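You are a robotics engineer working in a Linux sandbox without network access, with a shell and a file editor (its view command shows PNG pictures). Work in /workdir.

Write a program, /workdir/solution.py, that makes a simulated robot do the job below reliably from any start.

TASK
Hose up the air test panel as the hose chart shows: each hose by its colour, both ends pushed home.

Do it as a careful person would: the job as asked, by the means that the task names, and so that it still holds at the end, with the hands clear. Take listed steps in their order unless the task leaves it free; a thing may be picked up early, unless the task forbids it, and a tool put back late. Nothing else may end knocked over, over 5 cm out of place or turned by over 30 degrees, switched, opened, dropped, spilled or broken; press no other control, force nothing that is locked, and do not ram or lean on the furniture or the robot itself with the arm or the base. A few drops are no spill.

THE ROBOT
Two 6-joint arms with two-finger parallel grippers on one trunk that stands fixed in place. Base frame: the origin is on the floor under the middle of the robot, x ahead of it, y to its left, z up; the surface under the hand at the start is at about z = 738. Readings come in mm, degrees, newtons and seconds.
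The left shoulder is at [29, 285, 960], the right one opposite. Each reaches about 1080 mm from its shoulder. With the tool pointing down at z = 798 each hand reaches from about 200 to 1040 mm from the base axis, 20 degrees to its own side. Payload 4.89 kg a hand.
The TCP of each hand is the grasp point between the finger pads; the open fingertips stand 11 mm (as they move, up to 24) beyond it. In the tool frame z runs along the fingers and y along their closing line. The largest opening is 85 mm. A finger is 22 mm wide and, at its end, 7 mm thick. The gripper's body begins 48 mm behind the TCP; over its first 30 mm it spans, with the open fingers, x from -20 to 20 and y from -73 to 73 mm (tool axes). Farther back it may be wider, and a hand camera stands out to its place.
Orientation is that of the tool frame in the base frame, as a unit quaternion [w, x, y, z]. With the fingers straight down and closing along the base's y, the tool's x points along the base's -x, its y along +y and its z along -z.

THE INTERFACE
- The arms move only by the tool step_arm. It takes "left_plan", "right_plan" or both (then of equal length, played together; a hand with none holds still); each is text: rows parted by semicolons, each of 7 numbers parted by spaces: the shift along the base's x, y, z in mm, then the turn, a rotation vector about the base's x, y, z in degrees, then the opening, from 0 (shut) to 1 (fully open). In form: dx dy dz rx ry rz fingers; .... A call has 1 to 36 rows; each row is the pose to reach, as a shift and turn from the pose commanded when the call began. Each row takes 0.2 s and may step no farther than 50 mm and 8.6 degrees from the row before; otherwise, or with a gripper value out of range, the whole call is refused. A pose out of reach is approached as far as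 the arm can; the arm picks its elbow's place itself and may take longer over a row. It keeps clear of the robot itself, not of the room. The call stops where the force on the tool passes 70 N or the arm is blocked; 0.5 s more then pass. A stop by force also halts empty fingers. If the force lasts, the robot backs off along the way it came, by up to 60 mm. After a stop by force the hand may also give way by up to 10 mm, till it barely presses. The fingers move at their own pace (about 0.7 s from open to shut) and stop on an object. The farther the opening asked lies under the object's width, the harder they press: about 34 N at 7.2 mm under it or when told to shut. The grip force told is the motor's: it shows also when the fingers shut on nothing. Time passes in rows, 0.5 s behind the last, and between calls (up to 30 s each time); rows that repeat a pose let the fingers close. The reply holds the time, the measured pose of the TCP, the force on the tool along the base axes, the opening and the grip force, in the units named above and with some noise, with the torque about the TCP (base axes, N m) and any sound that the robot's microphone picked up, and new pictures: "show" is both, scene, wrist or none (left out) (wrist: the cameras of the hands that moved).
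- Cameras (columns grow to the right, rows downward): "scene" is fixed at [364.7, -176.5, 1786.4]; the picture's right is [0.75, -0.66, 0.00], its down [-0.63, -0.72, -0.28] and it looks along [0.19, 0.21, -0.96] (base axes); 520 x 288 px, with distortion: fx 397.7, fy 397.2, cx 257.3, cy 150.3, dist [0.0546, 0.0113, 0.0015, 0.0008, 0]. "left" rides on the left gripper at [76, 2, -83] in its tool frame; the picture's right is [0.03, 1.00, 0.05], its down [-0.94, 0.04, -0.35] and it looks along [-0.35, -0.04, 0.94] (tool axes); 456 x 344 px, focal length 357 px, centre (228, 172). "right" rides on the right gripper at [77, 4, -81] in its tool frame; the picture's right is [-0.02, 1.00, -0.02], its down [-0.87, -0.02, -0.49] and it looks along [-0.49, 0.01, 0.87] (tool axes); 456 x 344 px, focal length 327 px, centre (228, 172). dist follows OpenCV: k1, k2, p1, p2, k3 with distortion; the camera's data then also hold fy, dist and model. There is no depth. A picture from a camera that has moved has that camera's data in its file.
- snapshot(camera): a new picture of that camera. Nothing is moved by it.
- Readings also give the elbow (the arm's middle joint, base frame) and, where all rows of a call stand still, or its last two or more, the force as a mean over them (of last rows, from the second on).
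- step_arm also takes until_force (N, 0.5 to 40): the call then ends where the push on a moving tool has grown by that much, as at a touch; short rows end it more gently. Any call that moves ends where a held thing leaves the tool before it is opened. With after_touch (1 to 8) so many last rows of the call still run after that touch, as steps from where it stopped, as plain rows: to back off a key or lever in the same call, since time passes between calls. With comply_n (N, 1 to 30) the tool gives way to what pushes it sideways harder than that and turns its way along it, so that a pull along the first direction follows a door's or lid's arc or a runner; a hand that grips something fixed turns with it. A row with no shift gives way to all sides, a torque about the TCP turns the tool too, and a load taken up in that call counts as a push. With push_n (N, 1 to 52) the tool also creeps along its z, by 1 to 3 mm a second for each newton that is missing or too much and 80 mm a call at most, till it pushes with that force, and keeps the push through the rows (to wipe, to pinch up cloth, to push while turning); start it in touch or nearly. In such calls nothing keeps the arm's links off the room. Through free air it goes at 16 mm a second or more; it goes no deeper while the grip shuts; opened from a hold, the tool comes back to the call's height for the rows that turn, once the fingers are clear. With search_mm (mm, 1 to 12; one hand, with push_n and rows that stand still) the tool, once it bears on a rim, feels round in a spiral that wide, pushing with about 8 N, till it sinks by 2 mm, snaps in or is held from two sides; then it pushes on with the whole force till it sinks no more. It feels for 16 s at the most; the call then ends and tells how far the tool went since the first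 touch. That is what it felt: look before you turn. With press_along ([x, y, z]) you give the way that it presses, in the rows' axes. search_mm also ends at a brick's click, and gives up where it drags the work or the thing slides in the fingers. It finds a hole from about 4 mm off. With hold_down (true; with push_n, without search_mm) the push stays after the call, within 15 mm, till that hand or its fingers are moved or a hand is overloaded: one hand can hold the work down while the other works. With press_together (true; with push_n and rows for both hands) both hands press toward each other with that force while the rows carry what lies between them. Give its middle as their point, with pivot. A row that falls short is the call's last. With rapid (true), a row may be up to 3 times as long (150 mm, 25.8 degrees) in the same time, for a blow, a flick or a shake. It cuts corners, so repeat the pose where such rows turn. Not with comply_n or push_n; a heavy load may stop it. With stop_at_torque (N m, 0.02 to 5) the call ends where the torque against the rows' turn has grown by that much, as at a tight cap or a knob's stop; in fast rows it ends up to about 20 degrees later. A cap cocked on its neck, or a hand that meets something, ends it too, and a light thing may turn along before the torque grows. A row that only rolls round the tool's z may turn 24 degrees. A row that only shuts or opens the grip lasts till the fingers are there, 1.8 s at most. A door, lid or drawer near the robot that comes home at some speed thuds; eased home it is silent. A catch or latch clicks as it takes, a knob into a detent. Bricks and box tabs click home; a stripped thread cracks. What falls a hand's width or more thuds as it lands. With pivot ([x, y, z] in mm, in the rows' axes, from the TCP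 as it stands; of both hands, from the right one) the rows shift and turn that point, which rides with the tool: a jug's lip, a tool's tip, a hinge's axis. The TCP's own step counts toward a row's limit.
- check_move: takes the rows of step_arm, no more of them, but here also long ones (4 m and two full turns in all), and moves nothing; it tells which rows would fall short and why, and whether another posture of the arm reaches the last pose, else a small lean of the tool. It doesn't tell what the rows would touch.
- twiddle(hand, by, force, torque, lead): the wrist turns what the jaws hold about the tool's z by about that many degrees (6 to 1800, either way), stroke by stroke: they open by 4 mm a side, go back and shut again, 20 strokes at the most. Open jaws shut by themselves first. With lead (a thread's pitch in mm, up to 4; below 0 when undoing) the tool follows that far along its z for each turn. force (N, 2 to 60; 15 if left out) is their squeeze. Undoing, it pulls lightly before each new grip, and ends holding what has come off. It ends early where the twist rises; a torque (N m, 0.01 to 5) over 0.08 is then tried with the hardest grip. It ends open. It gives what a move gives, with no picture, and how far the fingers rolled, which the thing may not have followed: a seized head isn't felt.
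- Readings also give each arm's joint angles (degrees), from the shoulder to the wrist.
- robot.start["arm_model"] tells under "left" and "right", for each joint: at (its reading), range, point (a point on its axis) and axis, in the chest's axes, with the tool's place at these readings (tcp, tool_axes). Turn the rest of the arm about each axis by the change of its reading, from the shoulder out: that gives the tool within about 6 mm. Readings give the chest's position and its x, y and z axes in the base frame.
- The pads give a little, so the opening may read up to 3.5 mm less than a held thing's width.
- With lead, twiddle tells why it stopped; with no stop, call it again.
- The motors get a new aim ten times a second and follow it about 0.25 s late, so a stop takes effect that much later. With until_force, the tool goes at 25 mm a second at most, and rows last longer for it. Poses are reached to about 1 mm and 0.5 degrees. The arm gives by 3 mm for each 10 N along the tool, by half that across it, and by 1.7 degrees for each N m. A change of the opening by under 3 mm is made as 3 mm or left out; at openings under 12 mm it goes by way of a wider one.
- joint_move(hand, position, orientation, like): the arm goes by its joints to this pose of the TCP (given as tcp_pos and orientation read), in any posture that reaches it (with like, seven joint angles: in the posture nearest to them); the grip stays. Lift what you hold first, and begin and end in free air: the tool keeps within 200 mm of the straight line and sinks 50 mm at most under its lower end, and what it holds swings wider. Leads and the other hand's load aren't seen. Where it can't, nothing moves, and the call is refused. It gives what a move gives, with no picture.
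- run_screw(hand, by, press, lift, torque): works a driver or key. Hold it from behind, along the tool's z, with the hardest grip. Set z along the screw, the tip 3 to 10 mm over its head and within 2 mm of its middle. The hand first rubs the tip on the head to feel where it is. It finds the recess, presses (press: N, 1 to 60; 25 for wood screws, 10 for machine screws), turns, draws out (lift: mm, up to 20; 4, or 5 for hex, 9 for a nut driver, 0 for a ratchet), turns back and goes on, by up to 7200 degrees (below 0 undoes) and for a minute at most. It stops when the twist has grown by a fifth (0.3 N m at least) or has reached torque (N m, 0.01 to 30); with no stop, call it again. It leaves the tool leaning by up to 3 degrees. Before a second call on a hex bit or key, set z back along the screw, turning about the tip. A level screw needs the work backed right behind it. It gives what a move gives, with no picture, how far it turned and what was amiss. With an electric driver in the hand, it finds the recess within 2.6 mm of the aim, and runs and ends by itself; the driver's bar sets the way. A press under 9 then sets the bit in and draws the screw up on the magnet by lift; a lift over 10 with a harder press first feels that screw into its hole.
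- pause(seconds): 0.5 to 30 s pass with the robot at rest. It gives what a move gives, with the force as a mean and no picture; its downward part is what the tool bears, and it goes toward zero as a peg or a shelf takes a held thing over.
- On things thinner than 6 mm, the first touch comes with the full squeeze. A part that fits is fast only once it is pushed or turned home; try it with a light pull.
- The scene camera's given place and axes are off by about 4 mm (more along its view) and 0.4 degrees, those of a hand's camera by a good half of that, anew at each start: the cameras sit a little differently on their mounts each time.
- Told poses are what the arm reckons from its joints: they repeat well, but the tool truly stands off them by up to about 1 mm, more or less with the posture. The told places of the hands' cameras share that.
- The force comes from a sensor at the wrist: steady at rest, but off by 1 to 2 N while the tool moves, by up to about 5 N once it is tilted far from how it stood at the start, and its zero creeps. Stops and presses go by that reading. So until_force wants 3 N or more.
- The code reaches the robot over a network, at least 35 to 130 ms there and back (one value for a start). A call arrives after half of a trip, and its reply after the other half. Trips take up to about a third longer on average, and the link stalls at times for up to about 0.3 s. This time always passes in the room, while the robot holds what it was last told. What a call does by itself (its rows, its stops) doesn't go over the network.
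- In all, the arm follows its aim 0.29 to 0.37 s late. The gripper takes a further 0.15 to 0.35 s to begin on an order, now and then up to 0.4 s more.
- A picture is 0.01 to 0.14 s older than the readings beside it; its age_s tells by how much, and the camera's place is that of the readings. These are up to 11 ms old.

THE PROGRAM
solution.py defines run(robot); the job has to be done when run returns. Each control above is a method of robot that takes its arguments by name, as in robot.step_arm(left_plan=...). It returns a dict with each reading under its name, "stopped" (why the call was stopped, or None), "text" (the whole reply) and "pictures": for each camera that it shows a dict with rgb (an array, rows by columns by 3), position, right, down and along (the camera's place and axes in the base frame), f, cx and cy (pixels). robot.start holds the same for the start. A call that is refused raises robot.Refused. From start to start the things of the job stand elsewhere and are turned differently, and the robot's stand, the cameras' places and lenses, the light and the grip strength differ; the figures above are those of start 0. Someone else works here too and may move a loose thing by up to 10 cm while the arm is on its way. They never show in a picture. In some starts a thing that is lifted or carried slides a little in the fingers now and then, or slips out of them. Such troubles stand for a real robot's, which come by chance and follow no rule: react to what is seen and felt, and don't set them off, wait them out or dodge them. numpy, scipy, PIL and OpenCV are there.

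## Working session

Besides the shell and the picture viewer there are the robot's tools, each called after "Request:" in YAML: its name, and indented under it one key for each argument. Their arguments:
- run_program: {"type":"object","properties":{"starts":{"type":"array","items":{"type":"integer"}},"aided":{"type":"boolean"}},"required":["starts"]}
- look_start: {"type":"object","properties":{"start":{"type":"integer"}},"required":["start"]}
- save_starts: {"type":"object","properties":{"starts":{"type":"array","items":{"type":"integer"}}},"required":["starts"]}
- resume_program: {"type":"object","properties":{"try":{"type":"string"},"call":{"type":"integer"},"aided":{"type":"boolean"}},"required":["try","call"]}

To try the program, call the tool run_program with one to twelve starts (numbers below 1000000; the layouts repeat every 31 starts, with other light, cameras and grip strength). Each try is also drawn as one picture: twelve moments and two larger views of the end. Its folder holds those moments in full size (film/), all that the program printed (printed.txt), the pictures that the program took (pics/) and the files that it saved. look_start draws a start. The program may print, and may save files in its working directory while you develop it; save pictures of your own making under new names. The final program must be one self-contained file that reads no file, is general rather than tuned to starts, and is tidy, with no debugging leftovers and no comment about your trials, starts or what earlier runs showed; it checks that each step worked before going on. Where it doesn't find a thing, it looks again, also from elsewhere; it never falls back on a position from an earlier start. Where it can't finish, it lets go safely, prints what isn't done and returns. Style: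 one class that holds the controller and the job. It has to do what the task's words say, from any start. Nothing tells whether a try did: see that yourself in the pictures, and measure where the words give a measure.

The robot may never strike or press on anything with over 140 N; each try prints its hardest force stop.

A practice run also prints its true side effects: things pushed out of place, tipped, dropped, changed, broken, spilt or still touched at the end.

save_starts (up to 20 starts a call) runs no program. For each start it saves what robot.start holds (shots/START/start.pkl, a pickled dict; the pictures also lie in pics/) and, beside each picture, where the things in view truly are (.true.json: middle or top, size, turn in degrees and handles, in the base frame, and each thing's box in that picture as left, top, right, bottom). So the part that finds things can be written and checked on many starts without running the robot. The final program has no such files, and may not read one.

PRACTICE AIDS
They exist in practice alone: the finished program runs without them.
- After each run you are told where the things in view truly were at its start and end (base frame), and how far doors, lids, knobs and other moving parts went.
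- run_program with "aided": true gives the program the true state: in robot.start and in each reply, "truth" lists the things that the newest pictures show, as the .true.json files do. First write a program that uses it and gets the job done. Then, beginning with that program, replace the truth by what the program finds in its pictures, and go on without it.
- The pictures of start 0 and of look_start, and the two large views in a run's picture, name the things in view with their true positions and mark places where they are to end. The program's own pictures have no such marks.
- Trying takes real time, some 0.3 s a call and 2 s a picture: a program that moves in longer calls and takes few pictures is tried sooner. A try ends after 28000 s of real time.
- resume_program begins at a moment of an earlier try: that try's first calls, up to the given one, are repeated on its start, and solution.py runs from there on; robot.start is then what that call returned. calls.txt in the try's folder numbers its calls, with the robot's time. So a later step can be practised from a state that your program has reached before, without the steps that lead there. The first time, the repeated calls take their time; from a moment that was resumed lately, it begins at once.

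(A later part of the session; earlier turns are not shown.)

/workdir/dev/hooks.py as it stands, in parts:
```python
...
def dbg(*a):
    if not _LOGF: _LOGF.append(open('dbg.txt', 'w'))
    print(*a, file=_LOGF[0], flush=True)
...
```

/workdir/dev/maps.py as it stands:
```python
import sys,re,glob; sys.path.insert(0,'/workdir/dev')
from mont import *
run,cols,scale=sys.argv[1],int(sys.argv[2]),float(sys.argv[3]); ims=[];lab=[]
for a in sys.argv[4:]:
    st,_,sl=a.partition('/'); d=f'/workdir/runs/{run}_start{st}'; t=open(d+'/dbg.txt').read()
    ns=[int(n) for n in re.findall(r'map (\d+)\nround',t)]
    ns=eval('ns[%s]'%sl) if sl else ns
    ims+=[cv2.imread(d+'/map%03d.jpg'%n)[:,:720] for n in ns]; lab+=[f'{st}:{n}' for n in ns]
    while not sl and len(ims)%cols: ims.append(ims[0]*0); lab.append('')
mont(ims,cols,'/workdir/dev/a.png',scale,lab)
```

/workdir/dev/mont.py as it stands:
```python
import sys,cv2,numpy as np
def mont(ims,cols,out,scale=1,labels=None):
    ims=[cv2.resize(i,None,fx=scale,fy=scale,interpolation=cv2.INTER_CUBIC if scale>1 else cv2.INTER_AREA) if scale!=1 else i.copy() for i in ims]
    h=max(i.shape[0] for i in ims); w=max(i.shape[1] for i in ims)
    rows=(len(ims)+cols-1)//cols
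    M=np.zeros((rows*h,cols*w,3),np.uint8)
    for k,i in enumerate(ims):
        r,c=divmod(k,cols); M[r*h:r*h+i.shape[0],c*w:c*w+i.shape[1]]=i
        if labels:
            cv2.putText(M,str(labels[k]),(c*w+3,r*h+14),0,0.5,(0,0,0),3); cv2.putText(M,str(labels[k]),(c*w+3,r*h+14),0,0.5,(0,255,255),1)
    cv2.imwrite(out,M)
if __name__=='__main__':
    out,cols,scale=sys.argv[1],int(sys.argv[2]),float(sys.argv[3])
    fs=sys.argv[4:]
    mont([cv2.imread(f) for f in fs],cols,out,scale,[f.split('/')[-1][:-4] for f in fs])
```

Request:
run_program:
  starts: [0,1,2,3,5,6,9,11]
  aided: true

```text
start 0: the program ran to its end; ended at 892 s after 446 calls; force stops 3, the hardest at 100 N; side effects: none; picture: runs/013_start0/film.png
truly, at the start (base frame, mm): green air hose middle [573.0, 293.0, 743.0]; green hose plug middle [678.0, 315.0, 746.0], turned -111.0 degrees; green hose plug middle [647.0, 208.0, 746.0], turned -115.0 degrees; blue air hose middle [566.0, 141.0, 743.0]; blue hose plug middle [662.0, 175.0, 746.0], turned -88.0 degrees; blue hose plug middle [664.0, 115.0, 746.0], turned -88.0 degrees; black air hose middle [515.0, -68.0, 746.0]; black hose plug middle [590.0, 5.0, 746.0], turned -63.0 degrees; black hose plug middle [616.0, -61.0, 747.0], turned -68.0 degrees; yellow air hose middle [557.0, -82.0, 746.0]; yellow hose plug middle [627.0, -141.0, 747.0], turned -146.0 degrees; yellow hose plug middle [604.0, -173.0, 746.0], turned -146.0 degrees; red air hose middle [436.0, -177.0, 743.0]; red hose plug middle [534.0, -153.0, 746.0], turned -94.0 degrees; red hose plug middle [531.0, -213.0, 746.0], turned -93.0 degrees; black regulator bonnet middle [513.0, -420.0, 778.0], turned -145.0 degrees
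truly, at the end (base frame, mm): green air hose middle [618.0, -122.0, 776.0]; green hose plug middle [712.0, -42.0, 783.0], turned -93.0 degrees; green hose plug middle [699.0, -216.0, 783.0], turned -94.0 degrees; blue air hose middle [637.0, 220.0, 772.0]; blue hose plug middle [734.0, 273.0, 783.0], turned -93.0 degrees; blue hose plug middle [726.0, 153.0, 783.0], turned -94.0 degrees; black air hose middle [590.0, -194.0, 765.0]; black hose plug middle [702.0, -142.0, 784.0], turned -91.0 degrees; black hose plug middle [640.0, -204.0, 746.0], turned -34.0 degrees; yellow air hose middle [639.0, 136.0, 775.0]; yellow hose plug middle [731.0, 223.0, 783.0], turned -93.0 degrees; yellow hose plug middle [717.0, 34.0, 784.0], turned -96.0 degrees; red air hose middle [629.0, 10.0, 777.0]; red hose plug middle [722.0, 98.0, 783.0], turned -93.0 degrees; red hose plug middle [708.0, -91.0, 783.0], turned -95.0 degrees; black regulator bonnet middle [513.0, -420.0, 778.0], turned -145.0 degrees
EXC
filled [0, 1, 2, 3, 4, 5, 6, 7, 8] calls 447

start 1: the program ran to its end; ended at 983 s after 480 calls; force stops 1, the hardest at 79 N; side effects: none; picture: runs/013_start1/film.png
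truly, at the start (base frame, mm): green air hose middle [664.0, 209.0, 740.0]; green hose plug middle [682.0, 308.0, 740.0], turned -27.0 degrees; green hose plug middle [729.0, 287.0, 740.0], turned -23.0 degrees; blue air hose middle [689.0, 147.0, 736.0]; blue hose plug middle [786.0, 124.0, 740.0], turned -123.0 degrees; blue hose plug middle [759.0, 66.0, 740.0], turned -124.0 degrees; black air hose middle [661.0, -11.0, 736.0]; black hose plug middle [757.0, 24.0, 740.0], turned -87.0 degrees; black hose plug middle [760.0, -36.0, 740.0], turned -87.0 degrees; yellow air hose middle [569.0, -40.0, 739.0]; yellow hose plug middle [670.0, -20.0, 741.0], turned -95.0 degrees; yellow hose plug middle [663.0, -83.0, 740.0], turned -98.0 degrees; red air hose middle [639.0, -316.0, 736.0]; red hose plug middle [670.0, -225.0, 740.0], turned -36.0 degrees; red hose plug middle [698.0, -234.0, 740.0], turned -21.0 degrees
truly, at the end (base frame, mm): green air hose middle [732.0, -111.0, 769.0]; green hose plug middle [814.0, -18.0, 777.0], turned -84.0 degrees; green hose plug middle [830.0, -192.0, 776.0], turned -85.0 degrees; blue air hose middle [697.0, 228.0, 767.0]; blue hose plug middle [787.0, 296.0, 777.0], turned -84.0 degrees; blue hose plug middle [797.0, 177.0, 777.0], turned -85.0 degrees; black air hose middle [720.0, -182.0, 762.0]; black hose plug middle [823.0, -118.0, 777.0], turned -82.0 degrees; black hose plug middle [712.0, -151.0, 741.0], turned 26.0 degrees; yellow air hose middle [712.0, 145.0, 769.0]; yellow hose plug middle [791.0, 246.0, 777.0], turned -84.0 degrees; yellow hose plug middle [808.0, 58.0, 777.0], turned -87.0 degrees; red air hose middle [723.0, 20.0, 770.0]; red hose plug middle [802.0, 122.0, 777.0], turned -84.0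 degrees; red hose plug middle [819.0, -67.0, 777.0], turned -86.0 degrees; black regulator bonnet middle [661.0, -483.0, 769.0], turned -117.0 degrees
EXC
filled [0, 1, 2, 3, 4, 5, 6, 7, 8] calls 481

start 2: the program ran to its end; ended at 762 s after 378 calls; force stops 0; side effects: none; picture: runs/013_start2/film.png
truly, at the start (base frame, mm): green air hose middle [664.0, 187.0, 749.0]; green hose plug middle [743.0, 249.0, 752.0], turned -69.0 degrees; green hose plug middle [764.0, 193.0, 752.0], turned -69.0 degrees; blue air hose middle [662.0, 165.0, 755.0]; blue hose plug middle [770.0, 146.0, 752.0], turned -94.0 degrees; blue hose plug middle [718.0, 93.0, 752.0], turned -127.0 degrees; black air hose middle [734.0, 10.0, 752.0]; black hose plug middle [834.0, 7.0, 753.0], turned -110.0 degrees; black hose plug middle [813.0, -50.0, 752.0], turned -109.0 degrees; yellow air hose middle [645.0, -45.0, 749.0]; yellow hose plug middle [741.0, -16.0, 752.0], turned -91.0 degrees; yellow hose plug middle [740.0, -76.0, 752.0], turned -91.0 degrees; red air hose middle [753.0, -186.0, 749.0]; red hose plug middle [851.0, -211.0, 752.0], turned -122.0 degrees; red hose plug middle [819.0, -262.0, 752.0], turned -122.0 degrees
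truly, at the end (base frame, mm): green air hose middle [804.0, -122.0, 784.0]; green hose plug middle [885.0, -28.0, 790.0], turned -85.0 degrees; green hose plug middle [898.0, -202.0, 789.0], turned -86.0 degrees; blue air hose middle [773.0, 220.0, 779.0]; blue hose plug middle [861.0, 286.0, 790.0], turned -85.0 degrees; blue hose plug middle [870.0, 167.0, 789.0], turned -86.0 degrees; black air hose middle [812.0, -224.0, 790.0]; black hose plug middle [893.0, -128.0, 789.0], turned -85.0 degrees; black hose plug middle [906.0, -307.0, 790.0], turned -86.0 degrees; yellow air hose middle [787.0, 135.0, 781.0]; yellow hose plug middle [865.0, 236.0, 790.0], turned -85.0 degrees; yellow hose plug middle [879.0, 47.0, 790.0], turned -87.0 degrees; red air hose middle [796.0, 11.0, 782.0]; red hose plug middle [875.0, 111.0, 790.0], turned -85.0 degrees; red hose plug middle [889.0, -77.0, 789.0], turned -87.0 degrees; black regulator bonnet middle [720.0, -453.0, 783.0], turned -44.0 degrees
filled [0, 1, 2, 3, 4, 5, 6, 7, 8, 9] calls 379

start 3: the program ran to its end; ended at 787 s after 378 calls; force stops 0; side effects: none; picture: runs/013_start3/film.png
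truly, at the start (base frame, mm): green air hose middle [636.0, 275.0, 744.0]; green hose plug middle [733.0, 275.0, 747.0], turned -105.0 degrees; green hose plug middle [733.0, 250.0, 747.0], turned -90.0 degrees; blue air hose middle [625.0, 59.0, 744.0]; blue hose plug middle [672.0, 161.0, 747.0], turned -41.0 degrees; blue hose plug middle [733.0, 74.0, 747.0], turned -63.0 degrees; black air hose middle [686.0, -23.0, 744.0]; black hose plug middle [777.0, 25.0, 747.0], turned -79.0 degrees; black hose plug middle [789.0, -34.0, 747.0], turned -79.0 degrees; yellow air hose middle [684.0, -148.0, 746.0]; yellow hose plug middle [764.0, -83.0, 747.0], turned -68.0 degrees; yellow hose plug middle [787.0, -138.0, 747.0], turned -67.0 degrees; red air hose middle [680.0, -204.0, 746.0]; red hose plug middle [782.0, -195.0, 748.0], turned -98.0 degrees; red hose plug middle [768.0, -257.0, 747.0], turned -104.0 degrees; black regulator bonnet middle [785.0, -395.0, 777.0], turned -50.0 degrees
truly, at the end (base frame, mm): green air hose middle [773.0, -103.0, 777.0]; green hose plug middle [845.0, -1.0, 784.0], turned -79.0 degrees; green hose plug middle [878.0, -172.0, 784.0], turned -80.0 degrees; blue air hose middle [702.0, 232.0, 775.0]; blue hose plug middle [785.0, 308.0, 784.0], turned -79.0 degrees; blue hose plug middle [808.0, 191.0, 784.0], turned -79.0 degrees; black air hose middle [793.0, -204.0, 779.0]; black hose plug middle [864.0, -99.0, 784.0], turned -78.0 degrees; black hose plug middle [899.0, -276.0, 784.0], turned -80.0 degrees; yellow air hose middle [726.0, 149.0, 778.0]; yellow hose plug middle [795.0, 259.0, 784.0], turned -78.0 degrees; yellow hose plug middle [831.0, 73.0, 784.0], turned -79.0 degrees; red air hose middle [751.0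, 28.0, 775.0]; red hose plug middle [818.0, 136.0, 784.0], turned -78.0 degrees; red hose plug middle [855.0, -50.0, 784.0], turned -80.0 degrees
filled [0, 1, 2, 3, 4, 5, 6, 7, 8, 9] calls 379

start 5: the program ran to its end; ended at 314 s after 125 calls; force stops 0; side effects: none; picture: runs/013_start5/film.png
truly, at the start (base frame, mm): green air hose middle [676.0, 188.0, 758.0]; green hose plug middle [720.0, 277.0, 752.0], turned 170.0 degrees; green hose plug middle [681.0, 286.0, 753.0], turned 160.0 degrees; blue air hose middle [599.0, 185.0, 755.0]; blue hose plug middle [698.0, 183.0, 753.0], turned -109.0 degrees; blue hose plug middle [687.0, 140.0, 752.0], turned -99.0 degrees; black air hose middle [625.0, 31.0, 748.0]; black hose plug middle [713.0, 82.0, 752.0], turned -77.0 degrees; black hose plug middle [726.0, 23.0, 752.0], turned -77.0 degrees; yellow air hose middle [559.0, -12.0, 748.0]; yellow hose plug middle [594.0, 96.0, 752.0], turned -36.0 degrees; yellow hose plug middle [673.0, -2.0, 752.0], turned -68.0 degrees; red air hose middle [670.0, -283.0, 748.0]; red hose plug middle [699.0, -185.0, 752.0], turned -33.0 degrees; red hose plug middle [740.0, -213.0, 752.0], turned -27.0 degrees; black regulator bonnet middle [640.0, -397.0, 785.0], turned -49.0 degrees
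truly, at the end (base frame, mm): green air hose middle [338.0, 55.0, 749.0]; green hose plug middle [414.0, -21.0, 754.0], turned 60.0 degrees; green hose plug middle [442.0, 59.0, 753.0], turned 74.0 degrees; blue air hose middle [393.0, 127.0, 765.0]; blue hose plug middle [488.0, 112.0, 754.0], turned 98.0 degrees; blue hose plug middle [474.0, 90.0, 758.0], turned 52.0 degrees; black air hose middle [376.0, 103.0, 752.0]; black hose plug middle [484.0, 62.0, 752.0], turned -133.0 degrees; black hose plug middle [360.0, -16.0, 753.0], turned -168.0 degrees; yellow air hose middle [495.0, 68.0, 748.0]; yellow hose plug middle [517.0, -35.0, 752.0], turned 175.0 degrees; yellow hose plug middle [444.0, -20.0, 752.0], turned 169.0 degrees; red air hose middle [671.0, -288.0, 749.0]; red hose plug middle [711.0, -200.0, 752.0], turned -41.0 degrees; red hose plug middle [739.0, -215.0, 752.0], turned -28.0 degrees; brass spring seat middle [725.0, -346.0, 763.0], turned -91.0 degrees
EXC
filled [] calls 126

start 6: the program ran to its end; ended at 407 s after 174 calls; force stops 0; side effects: none; picture: runs/013_start6/film.png
truly, at the start (base frame, mm): green air hose middle [547.0, 347.0, 755.0]; green hose plug middle [650.0, 357.0, 756.0], turned -103.0 degrees; green hose plug middle [629.0, 283.0, 756.0], turned -110.0 degrees; blue air hose middle [595.0, 267.0, 753.0]; blue hose plug middle [708.0, 254.0, 756.0], turned -117.0 degrees; blue hose plug middle [596.0, 152.0, 756.0], turned 165.0 degrees; black air hose middle [628.0, -12.0, 752.0]; black hose plug middle [649.0, 90.0, 755.0], turned -30.0 degrees; black hose plug middle [727.0, 33.0, 755.0], turned -56.0 degrees; yellow air hose middle [653.0, -66.0, 763.0]; yellow hose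 plug middle [747.0, -52.0, 756.0], turned -96.0 degrees; yellow hose plug middle [743.0, -73.0, 755.0], turned -76.0 degrees; red air hose middle [547.0, -91.0, 752.0]; red hose plug middle [641.0, -81.0, 755.0], turned -100.0 degrees; red hose plug middle [644.0, -102.0, 755.0], turned -82.0 degrees; black regulator bonnet middle [646.0, -319.0, 786.0], turned -62.0 degrees
truly, at the end (base frame, mm): green air hose middle [386.0, 35.0, 752.0]; green hose plug middle [487.0, 69.0, 756.0], turned -90.0 degrees; green hose plug middle [477.0, -21.0, 756.0], turned -104.0 degrees; blue air hose middle [664.0, 310.0, 787.0]; blue hose plug middle [753.0, 382.0, 793.0], turned -87.0 degrees; blue hose plug middle [758.0, 262.0, 793.0], turned -88.0 degrees; black air hose middle [555.0, 46.0, 752.0]; black hose plug middle [637.0, 101.0, 756.0], turned -74.0 degrees; black hose plug middle [657.0, 44.0, 756.0], turned -81.0 degrees; yellow air hose middle [342.0, 17.0, 757.0]; yellow hose plug middle [439.0, 57.0, 757.0], turned -87.0 degrees; yellow hose plug middle [435.0, -30.0, 757.0], turned -97.0 degrees; red air hose middle [529.0, -80.0, 752.0]; red hose plug middle [627.0, -55.0, 756.0], turned -95.0 degrees; red hose plug middle [622.0, -126.0, 756.0], turned -99.0 degrees; black regulator bonnet middle [646.0, -319.0, 786.0], turned -62.0 degrees
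EXC
filled [0, 2] calls 175

start 9: the program ran to its end; ended at 455 s after 198 calls; force stops 0; side effects: none; picture: runs/013_start9/film.png
truly, at the start (base frame, mm): green air hose middle [626.0, 262.0, 738.0]; green hose plug middle [735.0, 242.0, 741.0], turned -91.0 degrees; green hose plug middle [649.0, 163.0, 741.0], turned -147.0 degrees; blue air hose middle [693.0, 50.0, 738.0]; blue hose plug middle [717.0, 146.0, 741.0], turned -31.0 degrees; blue hose plug middle [750.0, 128.0, 741.0], turned -14.0 degrees; black air hose middle [725.0, 30.0, 748.0]; black hose plug middle [800.0, 111.0, 742.0], turned -55.0 degrees; black hose plug middle [828.0, -5.0, 742.0], turned -91.0 degrees; yellow air hose middle [694.0, -210.0, 741.0]; yellow hose plug middle [718.0, -117.0, 741.0], turned -33.0 degrees; yellow hose plug middle [753.0, -130.0, 741.0], turned -21.0 degrees; red air hose middle [705.0, -234.0, 751.0]; red hose plug middle [788.0, -226.0, 742.0], turned 115.0 degrees; red hose plug middle [801.0, -249.0, 742.0], turned 66.0 degrees; black regulator bonnet middle [724.0, -429.0, 771.0], turned -50.0 degrees
truly, at the end (base frame, mm): green air hose middle [463.0, -35.0, 738.0]; green hose plug middle [578.0, -35.0, 741.0], turned -81.0 degrees; green hose plug middle [487.0, -138.0, 741.0], turned -145.0 degrees; blue air hose middle [729.0, 231.0, 769.0]; blue hose plug middle [819.0, 294.0, 778.0], turned -86.0 degrees; blue hose plug middle [826.0, 175.0, 778.0], turned -86.0 degrees; black air hose middle [430.0, -90.0, 746.0]; black hose plug middle [511.0, 3.0, 745.0], turned -54.0 degrees; black hose plug middle [521.0, -173.0, 742.0], turned -116.0 degrees; yellow air hose middle [441.0, -61.0, 750.0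]; yellow hose plug middle [529.0, -52.0, 741.0], turned -106.0 degrees; yellow hose plug middle [541.0, -73.0, 743.0], turned -76.0 degrees; red air hose middle [450.0, -84.0, 752.0]; red hose plug middle [533.0, -117.0, 741.0], turned 87.0 degrees; red hose plug middle [550.0, -94.0, 741.0], turned 68.0 degrees; black regulator bonnet middle [724.0, -429.0, 771.0], turned -50.0 degrees
EXC
filled [0, 2] calls 199

start 11: the program ran to its end; ended at 939 s after 416 calls; force stops 4, the hardest at 89 N; side effects: none; picture: runs/013_start11/film.png
truly, at the start (base frame, mm): green air hose middle [882.0, 313.0, 739.0]; green hose plug middle [878.0, 215.0, 741.0], turned 162.0 degrees; green hose plug middle [842.0, 227.0, 741.0], turned 173.0 degrees; blue air hose middle [762.0, 159.0, 739.0]; blue hose plug middle [859.0, 135.0, 741.0], turned -122.0 degrees; blue hose plug middle [828.0, 84.0, 741.0], turned -121.0 degrees; black air hose middle [666.0, 12.0, 739.0]; black hose plug middle [760.0, 52.0, 741.0], turned -84.0 degrees; black hose plug middle [763.0, -20.0, 741.0], turned -91.0 degrees; yellow air hose middle [697.0, -33.0, 741.0]; yellow hose plug middle [797.0, -13.0, 741.0], turned -110.0 degrees; yellow hose plug middle [782.0, -89.0, 741.0], turned -95.0 degrees; red air hose middle [656.0, -238.0, 739.0]; red hose plug middle [739.0, -289.0, 741.0], turned -140.0 degrees; red hose plug middle [701.0, -328.0, 741.0], turned -137.0 degrees; black regulator bonnet middle [613.0, -379.0, 773.0], turned -108.0 degrees
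truly, at the end (base frame, mm): green air hose middle [466.0, -80.0, 739.0]; green hose plug middle [562.0, -35.0, 742.0], turned -84.0 degrees; green hose plug middle [561.0, -128.0, 741.0], turned -100.0 degrees; blue air hose middle [824.0, 228.0, 772.0]; blue hose plug middle [928.0, 267.0, 780.0], turned -102.0 degrees; blue hose plug middle [903.0, 150.0, 779.0], turned -102.0 degrees; black air hose middle [439.0, -207.0, 739.0]; black hose plug middle [534.0, -162.0, 742.0], turned -83.0 degrees; black hose plug middle [534.0, -255.0, 742.0], turned -99.0 degrees; yellow air hose middle [786.0, 12.0, 755.0]; yellow hose plug middle [877.0, 33.0, 779.0], turned -102.0 degrees; yellow hose plug middle [756.0, 79.0, 744.0], turned 50.0 degrees; red air hose middle [764.0, 101.0, 753.0]; red hose plug middle [891.0, 96.0, 779.0], turned -102.0 degrees; red hose plug middle [737.0, -21.0, 742.0], turned -175.0 degrees; black regulator bonnet middle [613.0, -379.0, 773.0], turned -108.0 degrees
EXC
filled [0, 1, 2, 3, 4] calls 417
```

```bash
cd /workdir; cat > dev/brief.sh <<'E'
#!/bin/bash
# one line per round
grep -v "^     \| map \|truth\|^  width\|^  File\|^    \|Traceback" /workdir/runs/$1/dbg.txt | grep -v "inhand\|touch.*True" | sed 's/np\.[a-z]*64//g; s/  */ /g; s/'"'"'//g' | tr -d '\n' | sed 's/round /\n/g' | cut -c1-${2:-190}; echo
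E
chmod +x dev/brief.sh; dev/brief.sh 013_start0 | tail -12; dev/brief.sh 013_start1 | tail -6; dev/brief.sh 013_start11; python3 dev/maps.py 013 6 0.44 0/-9:-3 1/-6: 5/:6 6/-9:-3 9/-9:-3 11/-18:
```

```text
green 5 call 251 t 492.3 plug green right 15 [249 295] -6 1 [-1.2 1.84 -0.36 -3.95 -1.15 1. 1. ] plugged 5 True [ 0.5 0.2 -0.2]
green 8 call 284 t 554.3 plug green right 15 [448 42] -24 -1 [ -1.75 0. -0.6 -25.21 -6.47 1. 1. ] plugged 8 True [ 0.3 -0.1 -4.1]
black 7 call 314 t 607.6 plug black right 15 [108 302] 18 1 [-1.06 -1.36 -0.25 17.3 -0.33 0.98 1. ] plugged 7 True [-0.6 -0.3 -1.5]
black 9 call 347 t 673.0 plug black right 15 [573 96] -60 -1 [ -0.65 3.17 0.63 -56.33 -7.01 0.96 0.99] plugged 9 False [ 2.7 2.2 -4.3]
black 9 call 377 t 728.6 nudge black 383 [(array([605, -2]), (-6), -1)] drawn black right ((586), (70)) [564.9 190. ] 0 4.3
black 9 call 391 t 762.9 nudge black 402 [(array([504, 14]), (18), -1)] drawn black right ((523), (71)) [564.9 190. ] 0 4.3
black 9 call 405 t 794.6 nudge black 312 [(array([419, 80]), (90), 1), (array([462, 82]), (-96), -1)] drawn black right ((443), (149)) [564.9 190. ] 0 5.6
black 9 call 419 t 828.9 plug black right 15 [479 68] 60 -1 [ 1.64 3. -0.36 61.89 -2.83 0.98 1. ]
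black 9 call 428 t 849.9 plug black right 15 [477 68] 60 -1 [ 1.61 1.07 -0.08 59.99 0.1 0.98 0.99]
black 9 call 437 t 871.0 plug black right 15 [480 70] 60 -1 [ 3.77 3.96 0. 59.66 0.02 0.98 0.97]
black 9 call 446 t 891.6RuntimeError: limit

black 9 call 429 t 860.7 nudge black 386 [(array([603, -2]), (0), -1)] drawn black right ((587), (71)) [564.89 190. ] 0 2.4
black 9 call 443 t 896.7 plug black right 15 [499 36] 24 -1 [-4.59 -4.24 1.41 22.96 -8.13 1.03 0.99]
black 9 call 452 t 917.8 nudge black 390 [(array([499, 37]), (24), -1)] drawn black right ((521), (92)) [564.89 190. ] 0 4.1
black 9 call 466 t 949.7 nudge black 342 [] drawn black right ((523), (144)) [564.89 190. ] 0 4.3
black 9 call 480 t 982.6RuntimeError: limit

panel [937.27 264.8 779.84] -12.28 [ 0.04 0.28 -0.41] 0.21 (blue, yellow, blue, red, yellow, green, red, black, green, black)
blue 0 call 23 t 59.9 park [green] [green] green plug green left 15 [64 85] -84 -1 [ 0.42 -1.44 -0.64 -84.89 0.52 0.92 1. ]
blue 0 call 41 t 106.8 plug blue left 15 [146 39] -18 1 [ -2.31 0.34 -0.5 -19.55 -0.61 0.91 1. ] plugged 0 True [-0.3 -0.3 0. ]
blue 2 call 73 t 166.7 plug blue left 15 [119 39] -30 -1 [ -2.15 0.97 -1.05 -32.44 -3.35 0.92 1. ] plugged 2 True [-0.2 0.1 0. ]
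yellow 1 call 102 t 220.2 park [black] [black, yellow] yellow plug yellow left 15 [302 68] -6 1 [-2.41 -0.05 -0.91 -7.98 0.14 0.88 0.99]
yellow 1 call 111 t 243.5 park [black] [black, yellow] yellow plug yellow right 15 [377 66] 6 -1 [-2.56 -0.5 0.9 7.36 -0.5 0.9 1. ]
yellow 1 call 129 t 287.9 park [black] [black] black plug black right 15 [312 99] 12 -1 [-2.66 -0.8 0.2 12.41 -0.15 0.9 1. ]
yellow 1 call 147 t 331.3 plug yellow left 15 [118 275] -18 1 [ -0.19 0.14 -0.66 -17.04 -0.19 0.88 1. ] plugged 1 True [ 0.1 0.2 -0.2]
yellow 4 call 179 t 392.8 nudge yellow 396 [(array([142, 9]), (0), -1)] drawn yellow left ((143), (71)) [199.8 190. ] 0 4.4
yellow 4 call 193 t 429.8 nudge yellow 230 [(array([38, 62]), (96), -1)] drawn yellow left ((60), (87)) [199.8 190. ] 0 5.3
yellow 4 call 207 t 465.3 nudge yellow 291 [(array([61, 35]), (84), -1)] drawn yellow left ((65), (71)) [199.8 190. ] 0 1.1
yellow 4 call 218 t 492.6 nudge yellow 286 [(array([60, 38]), (90), -1)] drawn yellow left ((62), (71)) [199.8 190. ] 0 1.1
yellow 4 call 229 t 520.3 nudge yellow 292 [] drawn yellow left ((159), (117)) [199.8 190. ] 0 3.5
yellow 4 call 243 t 556.0 nudge yellow 203 [(array([81, 32]), (0), 1), (array([ 47, 181]), (138), -1)] drawn yellow left ((83), (81)) [199.8 190. ] 0 4.0
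yellow 4 call 257 t 589.1 plug yellow left 15 [201 143] -6 1 [-0.93 0.09 -0.65 -6.19 -4.25 0.88 1. ] plugged 4 True [-0.3 -0.1 -0.2]
red 3 call 285 t 641.2 plug red left 25 [589 68] -36 1 [ -0.7 0.47 -2.97 -38.29 -0.44 0.92 1. ] plugged 3 True [-0.6 0.2 -3. ]
red 6 call 318 t 704.8 nudge red 450 [(array([319, 108]), (-54), -1)] drawn red left ((272), (141)) [324.74 190. ] 0 4.0
red 6 call 332 t 737.9 nudge red 497 [(array([329, 136]), (-72), -1)] drawn red left ((283), (149)) [324.74 190. ] 0 3.5
red 6 call 346 t 771.1 nudge red 533 [(array([329, 134]), (-72), -1)] drawn red left ((282), (148)) [324.74 190. ] 0 4.0
red 6 call 360 t 805.0 nudge red 538 [(array([331, 134]), (-72), -1)] drawn red left ((283), (149)) [324.74 190. ] 0 4.0
red 6 call 374 t 838.2 nudge red 537 [(array([329, 134]), (-72), -1)] drawn red left ((283), (148)) [324.74 190. ] 0 4.0
red 6 call 388 t 871.5 nudge red 532 [(array([329, 132]), (-72), -1)] drawn red left ((283), (146)) [324.74 190. ] 0 4.0
red 6 call 402 t 905.5 nudge red 529 [(array([328, 133]), (-72), -1)] drawn red left ((281), (147)) [324.74 190. ] 0 3.5
red 6 call 416 t 939.1RuntimeError: limit
```

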